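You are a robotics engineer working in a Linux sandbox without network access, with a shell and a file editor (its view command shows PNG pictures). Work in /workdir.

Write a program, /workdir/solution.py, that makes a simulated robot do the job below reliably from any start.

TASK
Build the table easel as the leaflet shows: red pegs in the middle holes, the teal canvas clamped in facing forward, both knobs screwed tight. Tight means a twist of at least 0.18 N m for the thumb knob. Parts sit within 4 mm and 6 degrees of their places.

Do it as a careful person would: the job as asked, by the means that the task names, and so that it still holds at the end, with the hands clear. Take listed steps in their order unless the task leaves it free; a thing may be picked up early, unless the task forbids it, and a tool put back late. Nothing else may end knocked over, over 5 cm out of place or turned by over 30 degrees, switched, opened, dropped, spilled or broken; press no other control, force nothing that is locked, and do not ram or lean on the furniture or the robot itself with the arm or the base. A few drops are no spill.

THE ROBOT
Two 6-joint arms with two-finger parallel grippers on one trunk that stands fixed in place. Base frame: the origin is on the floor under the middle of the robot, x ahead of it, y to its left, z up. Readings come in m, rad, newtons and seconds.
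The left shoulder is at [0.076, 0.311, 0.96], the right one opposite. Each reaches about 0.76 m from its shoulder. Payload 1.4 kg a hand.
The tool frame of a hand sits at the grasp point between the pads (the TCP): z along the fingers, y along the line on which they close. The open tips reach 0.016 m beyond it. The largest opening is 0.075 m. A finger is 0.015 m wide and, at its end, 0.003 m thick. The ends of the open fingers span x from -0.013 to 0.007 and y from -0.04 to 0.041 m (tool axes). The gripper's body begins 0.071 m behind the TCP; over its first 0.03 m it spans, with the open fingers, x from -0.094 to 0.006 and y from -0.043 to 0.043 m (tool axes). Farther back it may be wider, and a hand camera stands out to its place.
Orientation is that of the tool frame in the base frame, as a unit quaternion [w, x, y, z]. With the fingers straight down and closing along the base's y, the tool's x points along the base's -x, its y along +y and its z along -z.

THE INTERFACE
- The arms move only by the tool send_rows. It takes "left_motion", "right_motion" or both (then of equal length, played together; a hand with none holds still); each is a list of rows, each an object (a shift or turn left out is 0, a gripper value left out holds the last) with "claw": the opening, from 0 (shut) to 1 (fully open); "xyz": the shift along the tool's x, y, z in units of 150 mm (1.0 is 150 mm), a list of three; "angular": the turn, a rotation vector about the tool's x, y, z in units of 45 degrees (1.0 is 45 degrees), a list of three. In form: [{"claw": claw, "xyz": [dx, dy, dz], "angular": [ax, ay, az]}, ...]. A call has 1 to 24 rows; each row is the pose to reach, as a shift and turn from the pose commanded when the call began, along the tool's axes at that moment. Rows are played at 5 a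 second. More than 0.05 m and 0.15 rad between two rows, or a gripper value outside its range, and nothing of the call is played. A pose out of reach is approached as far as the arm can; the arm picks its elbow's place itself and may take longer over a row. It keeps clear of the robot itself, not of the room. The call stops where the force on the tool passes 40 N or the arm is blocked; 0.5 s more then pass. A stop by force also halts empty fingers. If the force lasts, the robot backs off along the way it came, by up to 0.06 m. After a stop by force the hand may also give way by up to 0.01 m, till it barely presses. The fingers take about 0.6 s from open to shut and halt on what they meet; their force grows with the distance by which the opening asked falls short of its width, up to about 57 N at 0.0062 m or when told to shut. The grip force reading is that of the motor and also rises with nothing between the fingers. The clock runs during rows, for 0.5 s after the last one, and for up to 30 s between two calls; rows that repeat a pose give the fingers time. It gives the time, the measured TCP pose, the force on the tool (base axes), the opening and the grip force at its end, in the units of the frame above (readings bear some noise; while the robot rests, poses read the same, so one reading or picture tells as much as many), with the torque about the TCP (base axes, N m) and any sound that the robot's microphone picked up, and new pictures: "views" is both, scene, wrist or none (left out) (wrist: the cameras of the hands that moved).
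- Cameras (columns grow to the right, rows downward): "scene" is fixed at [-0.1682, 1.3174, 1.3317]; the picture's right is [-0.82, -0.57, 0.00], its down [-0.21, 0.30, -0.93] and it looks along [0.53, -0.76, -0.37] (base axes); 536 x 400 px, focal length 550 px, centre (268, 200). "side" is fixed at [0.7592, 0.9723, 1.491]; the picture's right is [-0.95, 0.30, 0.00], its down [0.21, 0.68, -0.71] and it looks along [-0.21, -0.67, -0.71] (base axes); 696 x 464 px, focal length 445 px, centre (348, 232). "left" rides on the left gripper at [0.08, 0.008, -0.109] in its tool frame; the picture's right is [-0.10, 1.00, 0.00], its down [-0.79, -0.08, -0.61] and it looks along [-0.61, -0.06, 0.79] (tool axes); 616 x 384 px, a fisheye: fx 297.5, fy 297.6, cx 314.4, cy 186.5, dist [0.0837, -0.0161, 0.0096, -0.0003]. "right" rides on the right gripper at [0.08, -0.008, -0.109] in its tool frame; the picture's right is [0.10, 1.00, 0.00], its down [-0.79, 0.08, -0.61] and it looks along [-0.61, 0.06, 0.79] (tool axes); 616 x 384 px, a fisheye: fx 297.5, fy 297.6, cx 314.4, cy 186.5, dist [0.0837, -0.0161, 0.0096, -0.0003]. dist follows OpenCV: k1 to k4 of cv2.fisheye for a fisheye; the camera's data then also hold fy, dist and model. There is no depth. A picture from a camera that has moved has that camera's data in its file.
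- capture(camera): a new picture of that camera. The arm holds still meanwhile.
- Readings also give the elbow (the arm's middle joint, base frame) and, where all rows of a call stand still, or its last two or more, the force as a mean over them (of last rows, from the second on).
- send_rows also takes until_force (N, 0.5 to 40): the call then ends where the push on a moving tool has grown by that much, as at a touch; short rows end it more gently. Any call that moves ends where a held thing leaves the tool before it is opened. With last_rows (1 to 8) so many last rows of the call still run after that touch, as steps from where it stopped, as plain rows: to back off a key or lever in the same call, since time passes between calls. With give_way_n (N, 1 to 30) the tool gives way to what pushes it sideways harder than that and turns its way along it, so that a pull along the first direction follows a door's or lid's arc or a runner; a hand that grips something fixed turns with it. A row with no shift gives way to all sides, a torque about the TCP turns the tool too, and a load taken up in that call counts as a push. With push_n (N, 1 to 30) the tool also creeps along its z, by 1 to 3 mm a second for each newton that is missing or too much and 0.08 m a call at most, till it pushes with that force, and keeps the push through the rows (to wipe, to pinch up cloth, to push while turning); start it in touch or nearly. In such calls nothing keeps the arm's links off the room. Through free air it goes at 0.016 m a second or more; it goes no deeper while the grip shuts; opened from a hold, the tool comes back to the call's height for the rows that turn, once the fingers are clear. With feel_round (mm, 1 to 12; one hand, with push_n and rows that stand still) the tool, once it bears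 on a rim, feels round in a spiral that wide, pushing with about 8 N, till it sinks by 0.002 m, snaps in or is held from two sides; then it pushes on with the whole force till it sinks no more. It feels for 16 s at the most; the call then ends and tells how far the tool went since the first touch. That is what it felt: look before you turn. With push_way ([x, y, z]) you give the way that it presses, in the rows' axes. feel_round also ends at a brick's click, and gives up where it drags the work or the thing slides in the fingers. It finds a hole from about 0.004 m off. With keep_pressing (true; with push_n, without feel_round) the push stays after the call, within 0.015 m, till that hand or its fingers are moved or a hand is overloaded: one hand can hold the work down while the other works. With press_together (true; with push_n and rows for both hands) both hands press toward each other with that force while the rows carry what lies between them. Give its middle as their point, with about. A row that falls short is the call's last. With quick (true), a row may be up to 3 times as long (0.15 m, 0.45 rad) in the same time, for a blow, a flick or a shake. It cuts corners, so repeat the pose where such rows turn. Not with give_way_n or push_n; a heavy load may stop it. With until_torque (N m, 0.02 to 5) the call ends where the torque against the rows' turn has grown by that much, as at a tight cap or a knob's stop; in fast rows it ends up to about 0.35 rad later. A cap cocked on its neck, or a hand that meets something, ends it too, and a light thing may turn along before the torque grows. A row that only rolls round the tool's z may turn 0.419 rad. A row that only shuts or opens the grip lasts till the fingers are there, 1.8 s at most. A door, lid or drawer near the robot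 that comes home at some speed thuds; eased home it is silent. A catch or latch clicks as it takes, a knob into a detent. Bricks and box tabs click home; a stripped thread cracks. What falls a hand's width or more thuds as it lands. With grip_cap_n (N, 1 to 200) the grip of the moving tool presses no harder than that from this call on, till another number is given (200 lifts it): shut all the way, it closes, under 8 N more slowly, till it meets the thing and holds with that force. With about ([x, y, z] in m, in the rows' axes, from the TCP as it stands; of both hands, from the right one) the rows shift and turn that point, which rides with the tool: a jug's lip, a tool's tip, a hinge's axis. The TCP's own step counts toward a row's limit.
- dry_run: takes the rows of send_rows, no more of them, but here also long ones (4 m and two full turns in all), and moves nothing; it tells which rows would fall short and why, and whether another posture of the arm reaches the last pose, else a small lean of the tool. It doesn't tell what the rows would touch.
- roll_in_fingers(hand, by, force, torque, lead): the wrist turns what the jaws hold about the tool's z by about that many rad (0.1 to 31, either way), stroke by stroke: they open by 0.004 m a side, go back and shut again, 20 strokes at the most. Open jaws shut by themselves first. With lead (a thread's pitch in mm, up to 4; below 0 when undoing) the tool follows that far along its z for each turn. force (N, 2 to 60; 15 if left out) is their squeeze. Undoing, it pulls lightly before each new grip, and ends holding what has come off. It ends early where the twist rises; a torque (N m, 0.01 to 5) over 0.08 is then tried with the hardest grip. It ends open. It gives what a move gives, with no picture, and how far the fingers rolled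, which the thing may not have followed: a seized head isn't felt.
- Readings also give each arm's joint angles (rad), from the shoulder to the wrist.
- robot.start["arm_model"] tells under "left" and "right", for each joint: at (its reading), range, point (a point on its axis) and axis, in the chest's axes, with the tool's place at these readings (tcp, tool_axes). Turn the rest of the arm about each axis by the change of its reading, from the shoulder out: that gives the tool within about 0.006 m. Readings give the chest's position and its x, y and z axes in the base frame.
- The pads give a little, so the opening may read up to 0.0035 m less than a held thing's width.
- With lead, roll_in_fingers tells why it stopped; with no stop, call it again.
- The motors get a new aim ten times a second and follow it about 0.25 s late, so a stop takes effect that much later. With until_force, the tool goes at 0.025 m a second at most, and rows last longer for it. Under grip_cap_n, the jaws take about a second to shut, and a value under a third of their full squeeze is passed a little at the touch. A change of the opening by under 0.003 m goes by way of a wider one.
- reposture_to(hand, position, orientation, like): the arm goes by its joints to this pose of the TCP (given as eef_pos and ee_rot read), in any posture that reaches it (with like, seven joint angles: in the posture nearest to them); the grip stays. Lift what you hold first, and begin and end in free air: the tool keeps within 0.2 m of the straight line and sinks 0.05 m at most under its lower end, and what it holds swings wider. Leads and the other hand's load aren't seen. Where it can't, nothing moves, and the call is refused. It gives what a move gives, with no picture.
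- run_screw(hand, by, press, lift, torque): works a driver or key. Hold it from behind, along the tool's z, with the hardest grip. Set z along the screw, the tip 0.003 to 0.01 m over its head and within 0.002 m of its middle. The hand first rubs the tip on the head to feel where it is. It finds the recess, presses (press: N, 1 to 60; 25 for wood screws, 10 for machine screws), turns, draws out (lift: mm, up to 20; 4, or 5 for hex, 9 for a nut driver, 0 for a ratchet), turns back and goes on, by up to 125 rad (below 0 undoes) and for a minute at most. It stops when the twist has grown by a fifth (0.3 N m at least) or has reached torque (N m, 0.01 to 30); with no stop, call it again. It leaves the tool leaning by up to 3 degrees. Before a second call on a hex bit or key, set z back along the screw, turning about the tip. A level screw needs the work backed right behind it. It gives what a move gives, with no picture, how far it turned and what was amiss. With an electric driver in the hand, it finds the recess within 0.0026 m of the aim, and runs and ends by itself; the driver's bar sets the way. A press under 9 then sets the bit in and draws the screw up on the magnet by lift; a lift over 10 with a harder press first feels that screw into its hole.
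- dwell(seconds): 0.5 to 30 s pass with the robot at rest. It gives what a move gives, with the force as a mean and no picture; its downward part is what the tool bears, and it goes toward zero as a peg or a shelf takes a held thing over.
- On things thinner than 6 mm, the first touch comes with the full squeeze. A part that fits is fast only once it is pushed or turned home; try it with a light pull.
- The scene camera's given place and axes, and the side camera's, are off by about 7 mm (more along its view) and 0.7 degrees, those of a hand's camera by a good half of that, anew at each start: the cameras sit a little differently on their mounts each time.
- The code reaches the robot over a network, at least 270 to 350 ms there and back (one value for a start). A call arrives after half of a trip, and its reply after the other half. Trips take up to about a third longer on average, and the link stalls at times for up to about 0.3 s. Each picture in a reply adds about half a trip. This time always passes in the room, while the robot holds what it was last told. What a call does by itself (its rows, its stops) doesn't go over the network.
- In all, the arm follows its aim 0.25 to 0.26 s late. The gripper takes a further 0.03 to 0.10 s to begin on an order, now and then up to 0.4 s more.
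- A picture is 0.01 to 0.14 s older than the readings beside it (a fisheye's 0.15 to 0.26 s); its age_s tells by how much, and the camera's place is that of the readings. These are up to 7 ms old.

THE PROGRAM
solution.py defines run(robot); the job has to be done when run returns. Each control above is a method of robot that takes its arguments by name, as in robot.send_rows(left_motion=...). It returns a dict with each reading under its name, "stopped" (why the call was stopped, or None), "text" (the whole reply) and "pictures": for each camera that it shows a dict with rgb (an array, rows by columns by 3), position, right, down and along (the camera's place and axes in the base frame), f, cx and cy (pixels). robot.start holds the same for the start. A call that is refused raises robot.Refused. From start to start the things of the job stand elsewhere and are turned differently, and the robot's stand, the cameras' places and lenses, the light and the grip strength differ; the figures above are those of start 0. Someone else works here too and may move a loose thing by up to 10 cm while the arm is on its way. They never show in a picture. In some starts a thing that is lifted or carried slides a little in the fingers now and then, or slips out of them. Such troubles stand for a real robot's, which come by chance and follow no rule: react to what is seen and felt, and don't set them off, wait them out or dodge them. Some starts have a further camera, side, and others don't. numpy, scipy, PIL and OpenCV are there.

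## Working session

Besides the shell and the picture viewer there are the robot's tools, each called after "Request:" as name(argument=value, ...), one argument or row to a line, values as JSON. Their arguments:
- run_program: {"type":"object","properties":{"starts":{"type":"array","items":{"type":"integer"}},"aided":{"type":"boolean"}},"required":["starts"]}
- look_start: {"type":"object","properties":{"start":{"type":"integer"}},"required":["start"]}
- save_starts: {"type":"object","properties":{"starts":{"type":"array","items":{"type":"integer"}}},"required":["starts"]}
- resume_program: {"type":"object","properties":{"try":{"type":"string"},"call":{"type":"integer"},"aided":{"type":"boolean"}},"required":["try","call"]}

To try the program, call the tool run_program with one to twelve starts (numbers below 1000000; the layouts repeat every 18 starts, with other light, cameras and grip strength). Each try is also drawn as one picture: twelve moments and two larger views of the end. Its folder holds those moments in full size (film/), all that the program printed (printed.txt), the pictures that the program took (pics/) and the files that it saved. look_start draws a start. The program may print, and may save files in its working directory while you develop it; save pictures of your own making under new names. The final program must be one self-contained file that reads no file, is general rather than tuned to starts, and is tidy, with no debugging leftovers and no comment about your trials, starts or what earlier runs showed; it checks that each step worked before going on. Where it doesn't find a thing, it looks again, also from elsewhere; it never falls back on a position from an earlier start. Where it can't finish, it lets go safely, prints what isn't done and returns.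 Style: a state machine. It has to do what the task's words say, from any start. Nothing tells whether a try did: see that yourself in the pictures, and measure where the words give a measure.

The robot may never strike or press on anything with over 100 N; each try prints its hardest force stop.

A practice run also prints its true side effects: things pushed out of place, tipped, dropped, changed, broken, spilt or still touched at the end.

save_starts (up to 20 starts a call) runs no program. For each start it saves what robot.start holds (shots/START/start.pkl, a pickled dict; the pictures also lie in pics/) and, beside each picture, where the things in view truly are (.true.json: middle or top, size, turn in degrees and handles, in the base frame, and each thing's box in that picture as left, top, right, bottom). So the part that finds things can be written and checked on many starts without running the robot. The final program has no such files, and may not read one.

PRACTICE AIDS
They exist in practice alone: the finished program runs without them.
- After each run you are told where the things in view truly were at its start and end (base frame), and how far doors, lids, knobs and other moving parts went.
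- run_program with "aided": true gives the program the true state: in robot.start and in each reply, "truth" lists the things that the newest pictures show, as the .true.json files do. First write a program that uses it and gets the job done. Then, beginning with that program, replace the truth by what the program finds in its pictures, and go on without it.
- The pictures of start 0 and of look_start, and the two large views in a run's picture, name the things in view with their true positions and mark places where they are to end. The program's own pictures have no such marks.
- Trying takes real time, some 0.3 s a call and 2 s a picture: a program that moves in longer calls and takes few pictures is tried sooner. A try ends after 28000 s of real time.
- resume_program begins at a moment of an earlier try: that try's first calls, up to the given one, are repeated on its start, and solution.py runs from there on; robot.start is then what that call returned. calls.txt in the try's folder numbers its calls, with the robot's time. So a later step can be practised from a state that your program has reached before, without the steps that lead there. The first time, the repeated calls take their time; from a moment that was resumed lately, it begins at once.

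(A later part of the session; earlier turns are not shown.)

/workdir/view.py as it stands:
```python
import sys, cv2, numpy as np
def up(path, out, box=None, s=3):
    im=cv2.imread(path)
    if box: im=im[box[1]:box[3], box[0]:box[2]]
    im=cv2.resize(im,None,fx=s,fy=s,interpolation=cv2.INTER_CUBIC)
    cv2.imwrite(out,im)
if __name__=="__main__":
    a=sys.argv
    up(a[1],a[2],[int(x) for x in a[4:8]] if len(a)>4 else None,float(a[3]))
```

View /workdir/tmp/scene0.png

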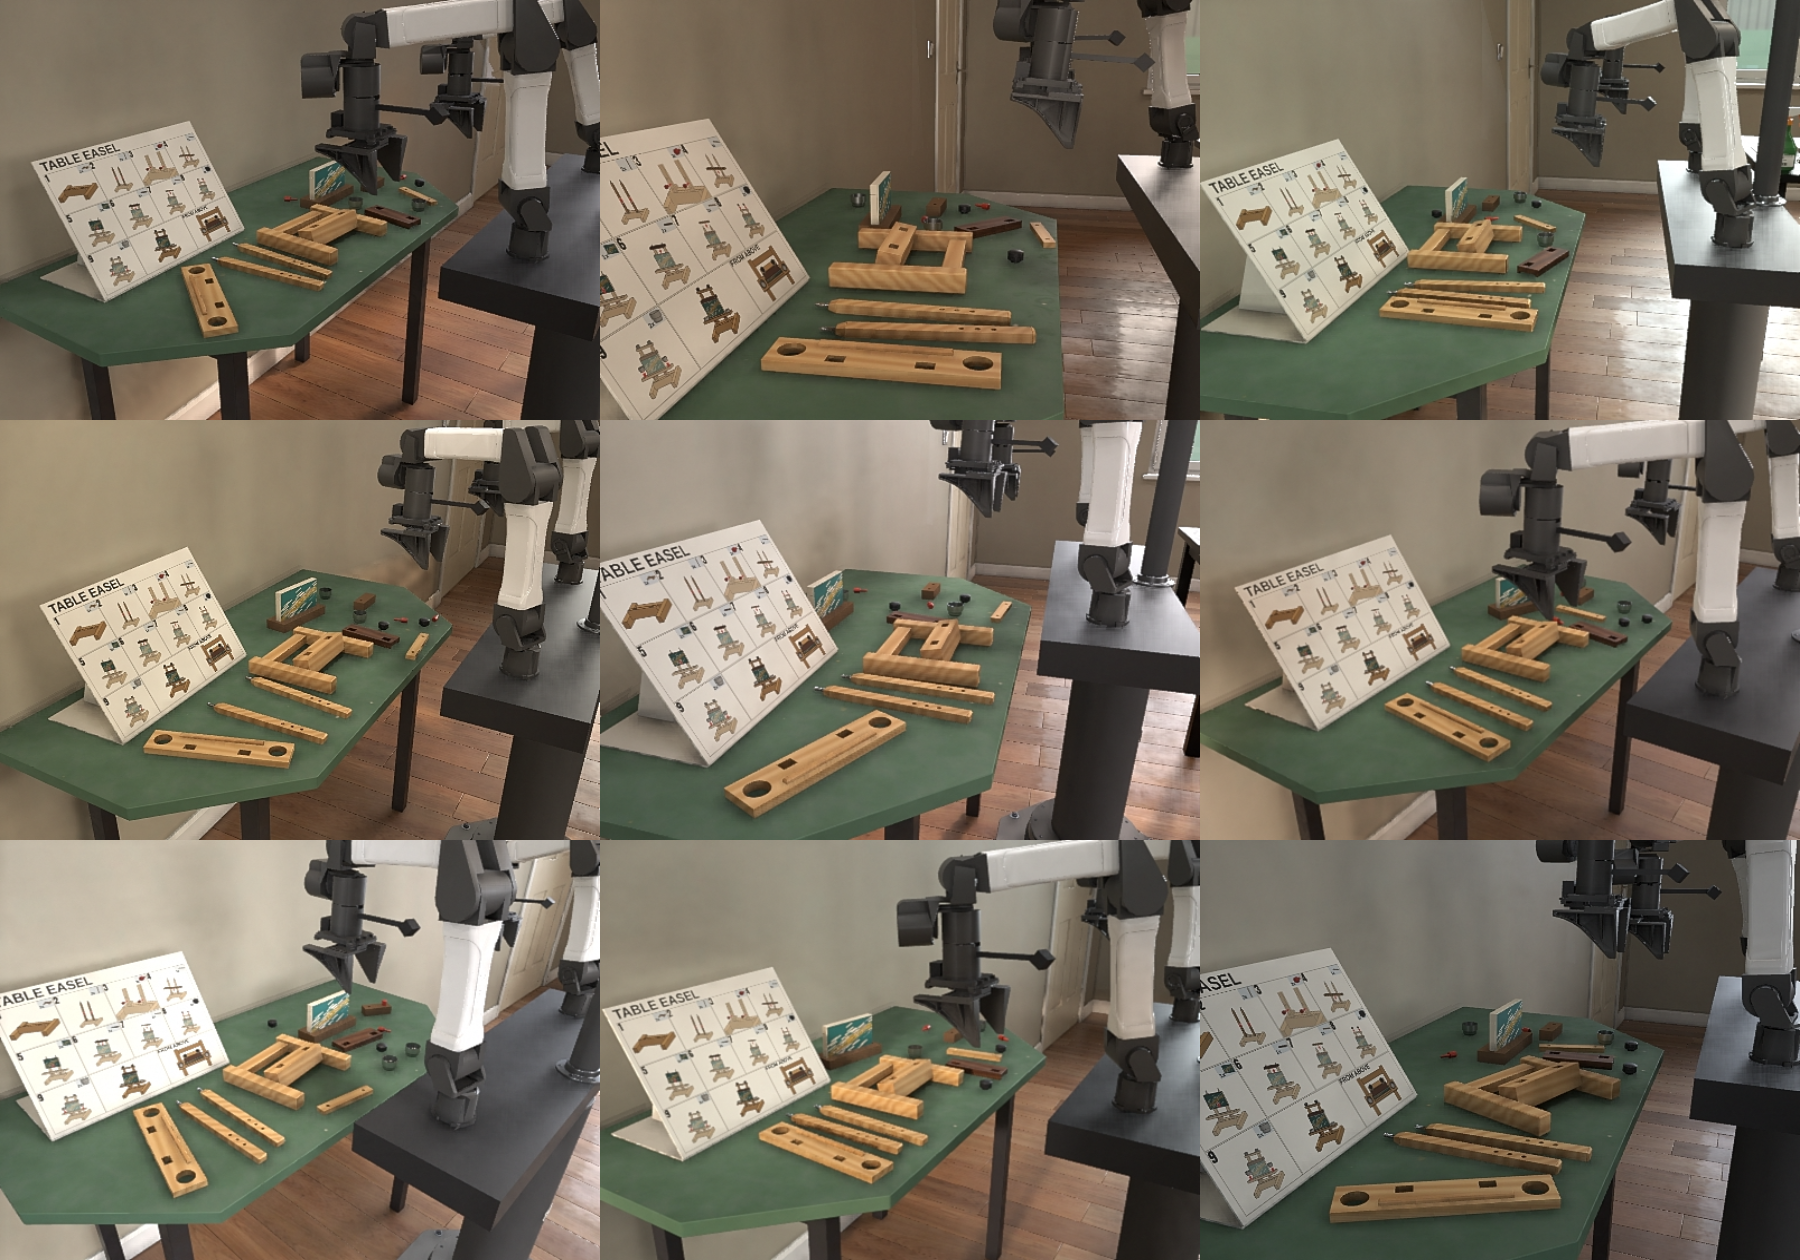

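View /workdir/tmp/side0.png

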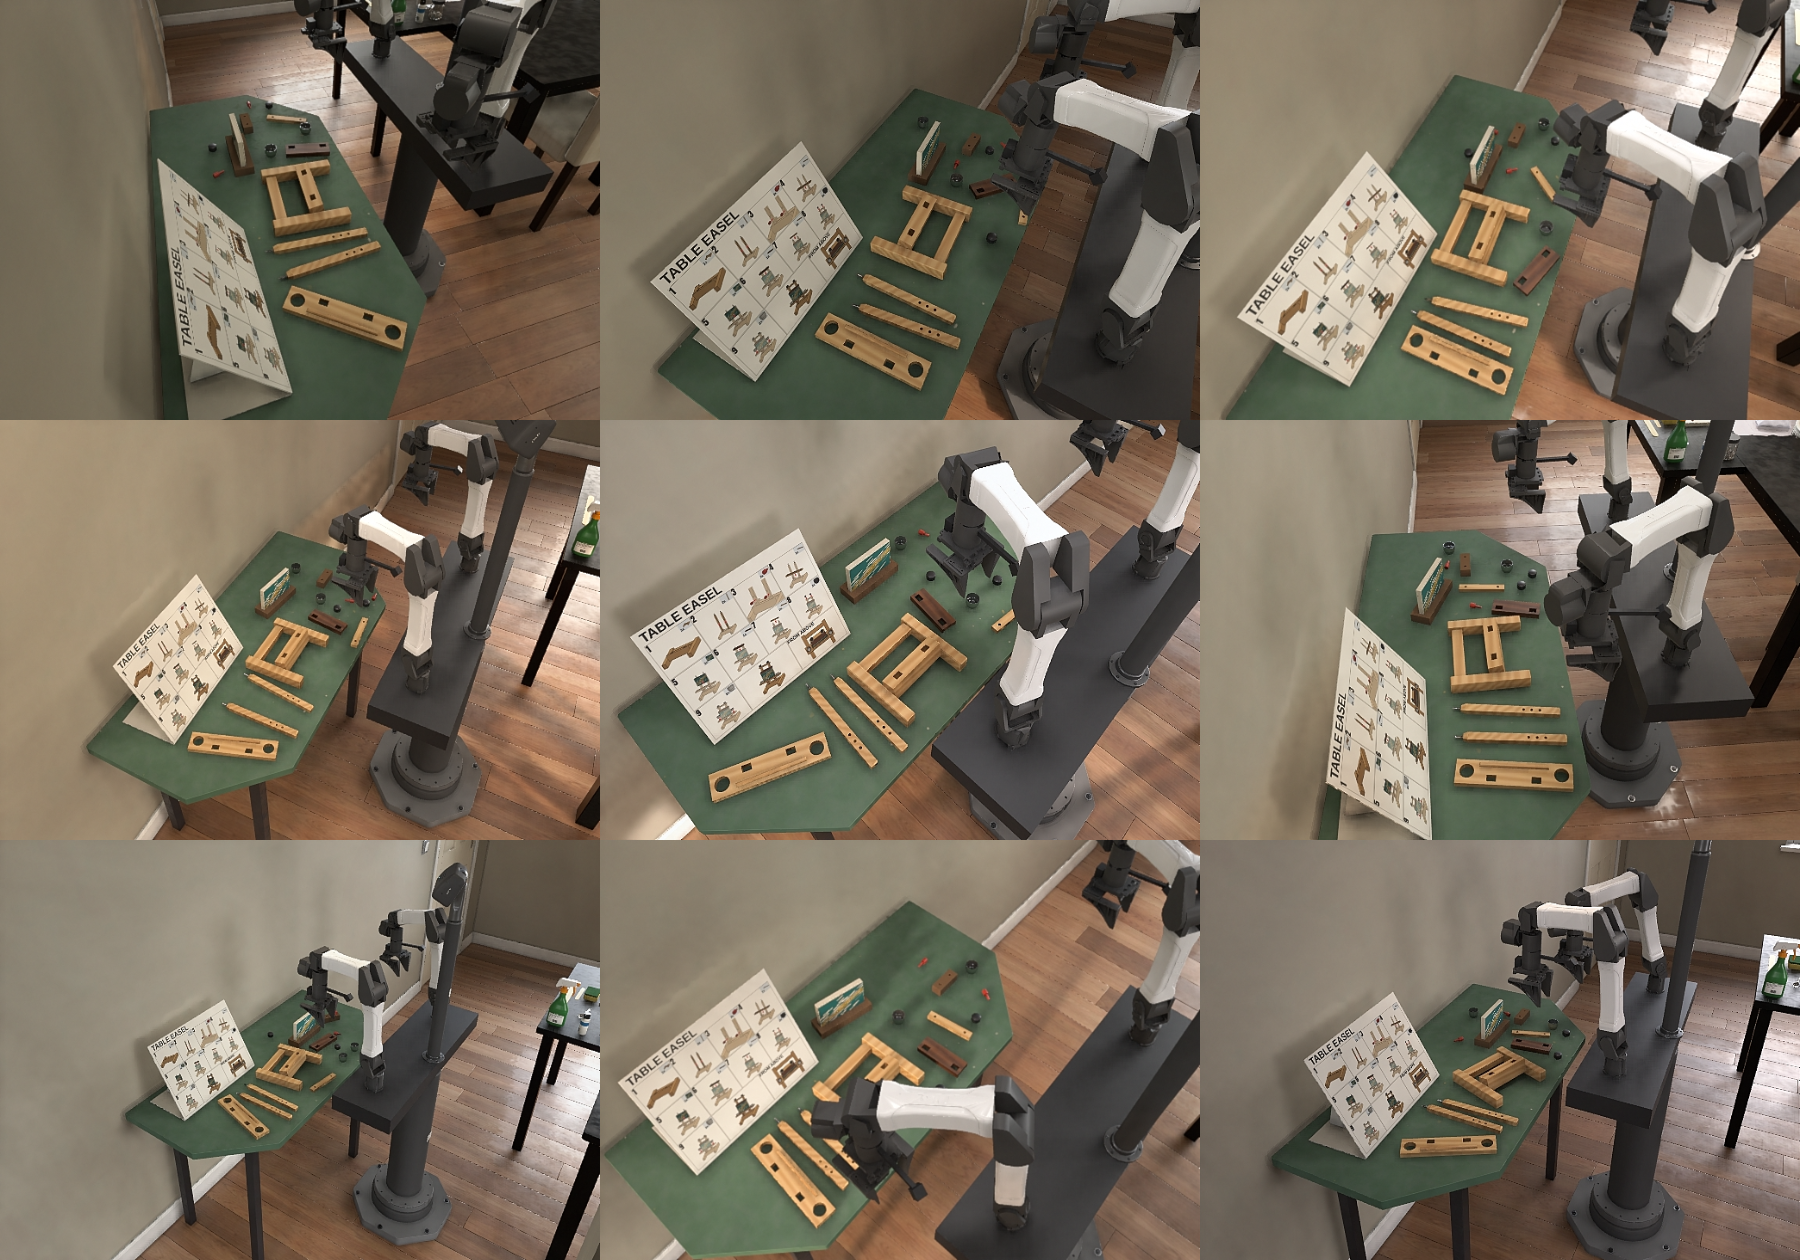

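```bash
cd /workdir; cat > truth.py <<'EOF'
import json
def things(s):
    th={}
    for cam in ['scene','side','left','right']:
        try: t=json.load(open(f'/workdir/shots/{s}/pics/000_{cam}.true.json'))
        except FileNotFoundError: continue
        for i,x in enumerate(t['things']):
            th[(x['name'],tuple(x['centre']))]=x
    return list(th.values())
EOF
python3 - <<'EOF'
from truth import things
import collections
D=collections.defaultdict(list)
for s in range(18):
    for x in things(s): D[x['name']].append((s,x))
for n in D:
    print(n, D[n][0][1]['size'], set(tuple(x['size']) for s,x in D[n]))
    print('  ', ' '.join('%d:(%.2f,%.2f,%d%s)'%(s,x['centre'][0],x['centre'][1],x['yaw'],'' if x['tilt']==D[n][0][1]['tilt'] else ' T%d'%x['tilt']) for s,x in D[n]))
print(set(k for n in D for s,x in D[n] for k in x))
EOF
python3 view.py shots/1/pics/000_scene.png tmp/a.png 6 0 110 200 400; python3 view.py shots/4/pics/000_side.png tmp/b.png 5 20 110 300 370
```

```text
easel foot [0.226, 0.205, 0.059] {(0.226, 0.205, 0.059)}
   0:(0.53,0.22,-94) 1:(0.54,0.16,94) 2:(0.57,0.15,-88) 3:(0.51,0.28,-89) 4:(0.36,0.29,-89) 5:(0.51,0.16,-88) 6:(0.47,0.27,-80) 7:(0.55,0.23,-88) 8:(0.42,0.33,-110) 9:(0.53,0.17,-81) 10:(0.53,0.32,-100) 11:(0.52,0.26,-174) 12:(0.53,0.14,-98) 13:(0.51,0.13,-75) 14:(0.54,0.24,-178) 15:(0.51,0.22,-5) 16:(0.50,0.30,94) 17:(0.50,0.20,-86)
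easel upright [0.02, 0.014, 0.267] {(0.02, 0.014, 0.267)}
   0:(0.54,0.38,-94) 0:(0.53,0.44,-86) 1:(0.50,0.35,-88) 1:(0.46,0.41,-82) 2:(0.52,0.35,-82) 2:(0.53,0.41,-91) 3:(0.47,0.43,-96) 3:(0.47,0.55,-89) 4:(0.36,0.44,-92) 4:(0.38,0.51,-95) 5:(0.47,0.34,-97) 5:(0.47,0.42,-96) 6:(0.43,0.47,-90) 6:(0.42,0.52,-88) 7:(0.52,0.41,-93) 7:(0.54,0.47,-91) 8:(0.41,0.51,-88) 8:(0.44,0.56,-90) 9:(0.54,0.35,-88) 9:(0.55,0.44,-91) 10:(0.48,0.50,-87) 10:(0.47,0.58,-86) 11:(0.48,0.41,-91) 11:(0.48,0.46,-93) 12:(0.49,0.31,-88) 12:(0.49,0.38,-92) 13:(0.48,0.31,-93) 13:(0.51,0.37,-89) 14:(0.53,0.41,-84) 14:(0.54,0.46,-90) 15:(0.52,0.38,-86) 15:(0.55,0.46,-93) 16:(0.45,0.47,-90) 16:(0.44,0.51,-90) 17:(0.44,0.36,-94) 17:(0.45,0.41,-91)
stop peg [0.014, 0.014, 0.036] {(0.014, 0.014, 0.036)}
   0:(0.74,0.05,112) 0:(0.58,-0.29,-1) 1:(0.57,-0.12,8) 1:(0.47,-0.28,-116) 2:(0.58,-0.09,128) 3:(0.43,-0.06,-73) 3:(0.35,-0.12,-177) 4:(0.44,-0.02,-157) 4:(0.65,-0.09,105) 5:(0.53,-0.04,66) 5:(0.62,-0.24,166) 6:(0.45,-0.07,104) 6:(0.53,-0.19,-121 T0) 7:(0.49,-0.23,61) 7:(0.72,-0.20,2) 8:(0.66,0.17,-33) 8:(0.58,-0.08,-116) 9:(0.51,-0.14,89) 9:(0.50,-0.28,-90) 10:(0.49,-0.03,-61) 10:(0.37,-0.07,-52) 11:(0.54,-0.13,15 T4) 11:(0.68,-0.28,25) 12:(0.56,-0.04,54) 12:(0.64,-0.29,-109) 13:(0.53,-0.17,43) 13:(0.73,-0.37,160) 14:(0.47,-0.13,-94 T0) 14:(0.64,-0.20,112) 15:(0.59,-0.18,-157 T4) 15:(0.63,-0.08,174) 16:(0.47,-0.04,-71) 17:(0.40,-0.18,-130) 17:(0.54,-0.31,95)
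palette cup [0.038, 0.038, 0.028] {(0.038, 0.038, 0.028)}
   0:(0.43,-0.08,-113) 0:(0.57,0.00,176) 1:(0.54,-0.05,-16) 1:(0.75,-0.24,152) 2:(0.42,0.07,-4) 2:(0.54,-0.30,88) 3:(0.69,-0.12,80) 3:(0.52,-0.01,-16) 4:(0.67,0.00,77) 4:(0.37,0.02,-110) 5:(0.43,-0.20,31) 5:(0.61,-0.31,-18) 6:(0.32,0.08,100) 6:(0.32,-0.01,160) 7:(0.63,0.02,143) 7:(0.58,-0.27,101) 8:(0.69,-0.02,-8) 8:(0.38,-0.06,149) 9:(0.42,-0.17,-118) 9:(0.72,-0.26,57) 10:(0.69,0.14,105) 10:(0.53,0.10,-116) 11:(0.39,-0.20,-30) 11:(0.70,-0.17,164) 12:(0.46,-0.35,-38) 12:(0.52,-0.16,43) 13:(0.49,-0.32,166) 13:(0.42,-0.24,67) 14:(0.40,-0.18,16) 14:(0.61,-0.08,-168) 15:(0.43,-0.21,21) 15:(0.48,-0.13,64) 16:(0.39,-0.15,-1) 16:(0.62,-0.21,-109) 17:(0.41,-0.26,-6) 17:(0.69,0.01,58)
easel ledge [0.262, 0.058, 0.02] {(0.262, 0.058, 0.02)}
   0:(0.55,0.58,143) 1:(0.50,0.50,4) 2:(0.51,0.47,-1) 3:(0.49,0.67,20) 4:(0.42,0.68,-115) 5:(0.47,0.51,-7) 6:(0.45,0.62,-15) 7:(0.52,0.54,-5) 8:(0.41,0.68,-151) 9:(0.54,0.56,15) 10:(0.46,0.70,-158) 11:(0.49,0.57,158) 12:(0.50,0.47,-16) 13:(0.50,0.47,-161) 14:(0.54,0.56,165) 15:(0.57,0.56,17) 16:(0.41,0.57,-2) 17:(0.46,0.48,-8)
teal canvas [0.152, 0.016, 0.102] {(0.152, 0.016, 0.102)}
   0:(0.67,-0.02,-90) 1:(0.65,-0.08,-85) 2:(0.66,-0.07,-89) 3:(0.67,0.07,-99) 4:(0.64,0.16,-91) 5:(0.66,-0.07,-112) 6:(0.56,0.03,-90) 7:(0.77,0.12,-102) 8:(0.56,0.08,-90) 9:(0.64,-0.07,-96) 10:(0.61,0.08,-90) 11:(0.62,0.01,-90) 12:(0.74,-0.06,-102) 13:(0.61,-0.12,-90) 14:(0.76,0.11,-103) 15:(0.71,0.08,-113) 16:(0.57,0.04,-89) 17:(0.57,-0.03,-92)
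canvas clamp [0.14, 0.048, 0.017] {(0.14, 0.048, 0.017)}
   0:(0.45,0.02,167) 1:(0.43,-0.09,49) 2:(0.40,0.19,-110) 3:(0.45,0.08,-7) 4:(0.43,0.11,-9) 5:(0.42,-0.01,-11) 6:(0.46,0.03,82) 7:(0.46,0.03,2) 8:(0.40,0.10,-173) 9:(0.47,-0.05,-5) 10:(0.39,0.09,-179) 11:(0.51,0.03,112) 12:(0.36,0.09,-101) 13:(0.70,-0.04,106) 14:(0.45,0.06,29) 15:(0.54,0.02,20) 16:(0.36,0.09,-40) 17:(0.34,-0.01,-72)
head rail [0.14, 0.022, 0.012] {(0.14, 0.022, 0.012)}
   0:(0.47,-0.17,153) 1:(0.33,-0.07,-78) 2:(0.47,-0.08,-41) 3:(0.33,0.07,-84) 4:(0.27,-0.02,84) 5:(0.51,-0.12,175) 6:(0.31,0.27,-99) 7:(0.51,-0.07,-172) 8:(0.44,0.02,18) 9:(0.46,-0.11,0) 10:(0.76,-0.10,-154) 11:(0.72,-0.05,-80) 12:(0.40,-0.09,-26) 13:(0.49,-0.07,-29) 14:(0.49,-0.04,0) 15:(0.51,-0.06,3) 16:(0.35,-0.02,0) 17:(0.43,-0.12,-171)
thumb knob [0.028, 0.028, 0.02] {(0.028, 0.028, 0.02)}
   0:(0.74,-0.08,180) 0:(0.51,-0.27,-110) 1:(0.37,0.09,146) 1:(0.50,-0.23,122) 2:(0.49,-0.25,5) 2:(0.73,-0.10,158) 3:(0.45,0.00,108) 3:(0.36,-0.07,-139) 4:(0.52,0.03,-47) 4:(0.37,-0.09,-59) 5:(0.39,-0.11,-3) 5:(0.35,-0.17,-51) 6:(0.39,0.02,-82) 6:(0.70,0.12,-61) 7:(0.40,0.12,-61) 7:(0.46,-0.13,55) 8:(0.29,0.12,40) 8:(0.32,-0.03,-81) 9:(0.56,-0.29,-9) 9:(0.72,0.03,-164) 10:(0.69,0.03,-59) 10:(0.44,-0.04,-27) 11:(0.39,0.05,88) 11:(0.39,-0.07,109) 12:(0.51,-0.02,-10) 12:(0.67,-0.20,108) 13:(0.69,-0.18,-40) 13:(0.35,-0.15,30) 14:(0.42,-0.12,-162) 14:(0.60,-0.01,-7) 15:(0.40,-0.05,-176) 15:(0.68,-0.06,25) 16:(0.74,0.07,157) 16:(0.50,0.02,160) 17:(0.32,-0.17,15) 17:(0.67,-0.20,-163)
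peg block [0.084, 0.032, 0.026] {(0.084, 0.032, 0.026)}
   0:(0.61,-0.17,-90) 1:(0.56,-0.23,-90) 4:(0.46,-0.12,-90) 5:(0.56,-0.23,-90) 6:(0.55,-0.17,-121) 8:(0.51,-0.07,-90) 11:(0.56,-0.15,-85) 12:(0.56,-0.28,-90) 13:(0.56,-0.28,-90) 14:(0.47,-0.15,-94) 15:(0.61,-0.22,-103) 16:(0.51,-0.12,-90) 17:(0.51,-0.23,-90)
canvas block [0.176, 0.06, 0.026] {(0.176, 0.06, 0.026)}
   0:(0.67,-0.02,-90) 1:(0.65,-0.08,-85) 5:(0.66,-0.07,-112) 6:(0.56,0.03,-90) 8:(0.56,0.08,-90) 10:(0.61,0.08,-90) 11:(0.62,0.01,-90) 13:(0.61,-0.12,-90) 16:(0.57,0.04,-89) 17:(0.57,-0.03,-92)
{'centre', 'yaw', 'name', 'foot_top_z', 'box', 'size', 'tilt'}
```

View /workdir/tmp/a.png

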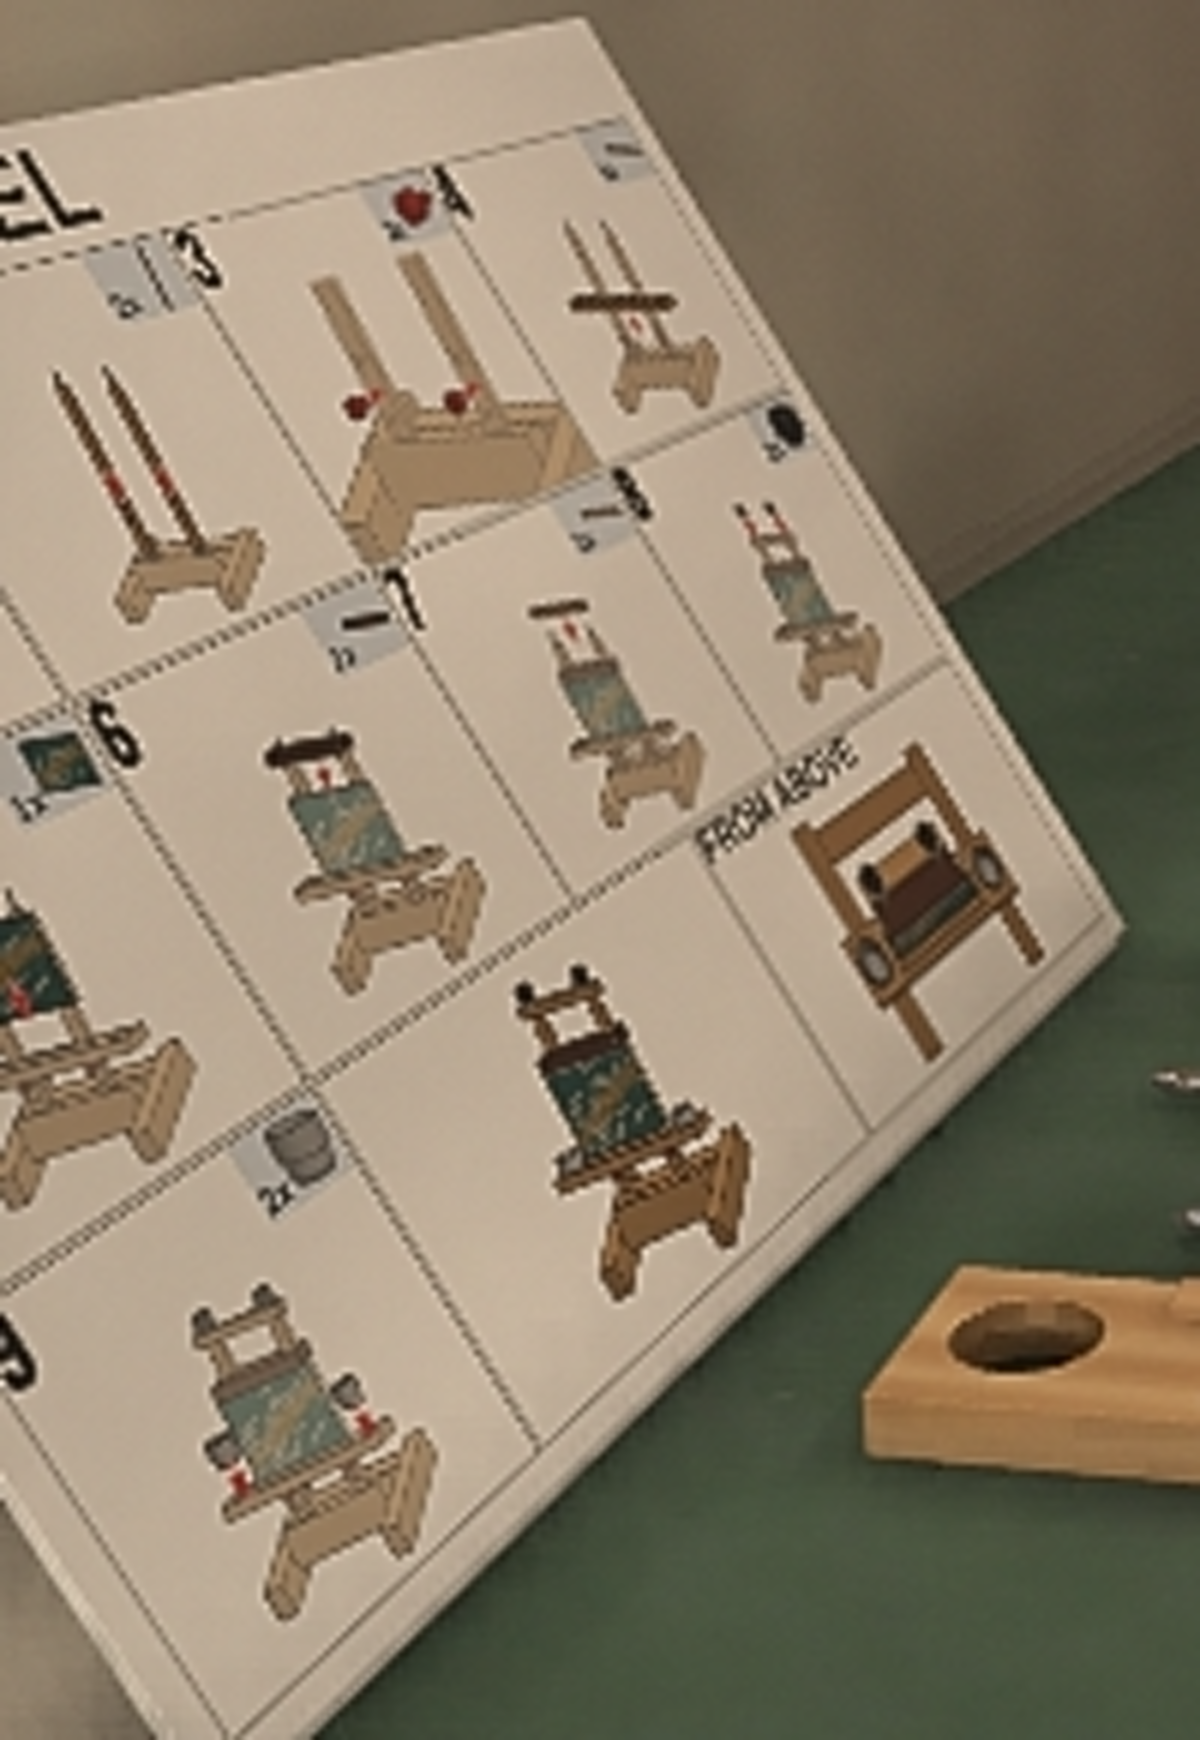

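```bash
cd /workdir; mkdir -p src; cat > kin0.py <<'EOF'
import pickle, numpy as np
from scipy.spatial.transform import Rotation as Ro
np.set_printoptions(precision=4,suppress=True,linewidth=160)
def zero_model(m):
    at=np.array(m['at']);P=np.array(m['point']);A=np.array(m['axis']);tcp=np.array(m['tcp']);R=np.array(m['tool_axes']).T
    idx=[0,1,3,4,5,6]
    at=at[idx];P=P[idx].copy();A=A[idx].copy()
    ref=np.array([0,0,np.pi/2,np.pi/2,np.pi/2,0])
    for i in range(6):
        Q=Ro.from_rotvec(A[i]/np.linalg.norm(A[i])*(ref[i]-at[i])).as_matrix()
        for j in range(i+1,6):
            P[j]=P[i]+Q@(P[j]-P[i]);A[j]=Q@A[j]
        tcp=P[i]+Q@(tcp-P[i]);R=Q@R
    return P,A,tcp,R
for s in [0,1,5]:
    d=pickle.load(open(f'shots/{s}/start.pkl','rb'))
    for h in ['left','right']:
        P,A,t,R=zero_model(d['arm_model'][h])
        if s==0: print(h);print(np.hstack([P,A]));print(t);print(R)
        else: print(t,P[4],Ro.from_matrix(R@np.diag([-1,1,-1])).as_rotvec())
        print({k:v for k,v in d['pictures'][h].items() if k!='rgb'})
        q=d[h+'_ee_rot'];Rm=Ro.from_quat([*q[1:],q[0]]).as_matrix()
        c=d['pictures'][h]
        print('cam in tool',Rm.T@(c['position']-np.array(d[h+'_eef_pos'])),Rm.T@c['right'],Rm.T@c['along'])
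EOF
python3 kin0.py; python3 - <<'EOF'
import cv2, numpy as np
ims=[cv2.imread(f'/workdir/shots/{s}/pics/000_{c}.png') for s in [6,11,14] for c in ['left','right']]
print([i.shape for i in ims])
ims=[cv2.resize(i,(924,576)) for i in ims]
cv2.imwrite('/workdir/tmp/a.png',np.vstack([np.hstack(ims[i*2:i*2+2]) for i in range(3)]))
EOF
```

```text
left
[[ 0.06    0.3    -0.0409  0.      0.     -1.    ]
 [ 0.08    0.3     0.      0.0001  1.      0.    ]
 [ 0.08    0.3     0.264   0.0001  1.     -0.    ]
 [ 0.325   0.3     0.324   0.0001  1.     -0.    ]
 [ 0.3645  0.3     0.25    1.     -0.0001  0.    ]
 [ 0.325   0.3     0.2147  0.      0.0001  1.    ]]
[0.281  0.2999 0.0838]
[[-1.      0.0001 -0.    ]
 [ 0.0001  1.     -0.0001]
 [-0.     -0.0001 -1.    ]]
{'position': array([0.1756, 0.4762, 1.1225]), 'right': array([0.0932, 0.9955, 0.0168]), 'down': array([ 0.7915, -0.0844,  0.6054]), 'along': array([ 0.604 , -0.0431, -0.7958]), 'f': 297.5, 'cx': 314.4, 'cy': 186.5, 'fy': 297.6, 'dist': array([ 0.0837, -0.0161,  0.0096, -0.0003]), 'model': 'fisheye', 'age_s': 0.161}
cam in tool [ 0.0794  0.0092 -0.1094] [-0.0971  0.9953  0.0005] [-0.6086 -0.0598  0.7912]
right
[[ 0.06   -0.3    -0.0409  0.      0.      1.    ]
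 [ 0.08   -0.2999  0.      0.0001  1.      0.    ]
 [ 0.08   -0.2999  0.264   0.0001  1.     -0.    ]
 [ 0.325  -0.3     0.324   0.0001  1.     -0.    ]
 [ 0.3645 -0.3     0.2499 -1.      0.0001 -0.    ]
 [ 0.325  -0.3     0.2147 -0.     -0.0001 -1.    ]]
[ 0.281  -0.3     0.0837]
[[-1.      0.0001 -0.    ]
 [ 0.0001  1.     -0.0001]
 [ 0.     -0.0001 -1.    ]]
{'position': array([ 0.2333, -0.1244,  1.0835]), 'right': array([-0.0983,  0.995 ,  0.0206]), 'down': array([0.7821, 0.0645, 0.6199]), 'along': array([ 0.6154,  0.077 , -0.7844]), 'f': 297.5, 'cx': 314.4, 'cy': 186.5, 'fy': 297.6, 'dist': array([ 0.0837, -0.0161,  0.0096, -0.0003]), 'model': 'fisheye', 'age_s': 0.201}
cam in tool [ 0.0798 -0.0076 -0.1094] [ 0.0982  0.9952 -0.0015] [-0.6091  0.0612  0.7907]
[0.281  0.3    0.0836] [0.3645 0.3    0.25  ] [-0.0001  0.0001  0.0001]
{'position': array([0.2233, 0.1474, 1.0869]), 'right': array([0.0982, 0.995 , 0.0162]), 'down': array([ 0.793 , -0.088 ,  0.6028]), 'along': array([ 0.6013, -0.0463, -0.7978]), 'f': 297.5, 'cx': 314.4, 'cy': 186.5, 'fy': 297.6, 'dist': array([ 0.0837, -0.0161,  0.0096, -0.0003]), 'model': 'fisheye', 'age_s': 0.257}
cam in tool [ 0.0789  0.0086 -0.1094] [-0.0981  0.9951  0.0029] [-0.6077 -0.0622  0.7919]
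[ 0.281  -0.3     0.0837] [ 0.3645 -0.2999  0.25  ] [ 0.     -0.0001  0.    ]
{'position': array([ 0.2178, -0.1606,  1.1203]), 'right': array([-0.095 ,  0.9954,  0.0128]), 'down': array([0.7837, 0.0669, 0.6176]), 'along': array([ 0.6139,  0.0688, -0.7865]), 'f': 297.5, 'cx': 314.4, 'cy': 186.5, 'fy': 297.6, 'dist': array([ 0.0837, -0.0161,  0.0096, -0.0003]), 'model': 'fisheye', 'age_s': 0.253}
cam in tool [ 0.0798 -0.0073 -0.1095] [0.097  0.9953 0.0006] [-0.609   0.059   0.7911]
[0.281  0.3    0.0837] [0.3645 0.3    0.25  ] [-0.0001  0.     -0.    ]
{'position': array([0.2036, 0.4411, 1.122 ]), 'right': array([0.0934, 0.9955, 0.0161]), 'down': array([ 0.7904, -0.084 ,  0.6068]), 'along': array([ 0.6054, -0.044 , -0.7947]), 'f': 297.5, 'cx': 314.4, 'cy': 186.5, 'fy': 297.6, 'dist': array([ 0.0837, -0.0161,  0.0096, -0.0003]), 'model': 'fisheye', 'age_s': 0.22}
cam in tool [ 0.0794  0.0077 -0.1091] [-0.0973  0.9953 -0.0006] [-0.6084 -0.0591  0.7914]
[ 0.281  -0.2999  0.0837] [ 0.3645 -0.3     0.25  ] [-0.      0.0001  0.    ]
{'position': array([ 0.2552, -0.218 ,  1.0828]), 'right': array([-0.0978,  0.9951,  0.0119]), 'down': array([0.7821, 0.0695, 0.6192]), 'along': array([ 0.6154,  0.0698, -0.7852]), 'f': 297.5, 'cx': 314.4, 'cy': 186.5, 'fy': 297.6, 'dist': array([ 0.0837, -0.0161,  0.0096, -0.0003]), 'model': 'fisheye', 'age_s': 0.199}
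cam in tool [ 0.0797 -0.0078 -0.1095] [ 0.0977  0.9952 -0.0007] [-0.6091  0.0603  0.7909]
[(384, 616, 3), (384, 616, 3), (384, 616, 3), (384, 616, 3), (384, 616, 3), (384, 616, 3)]
```

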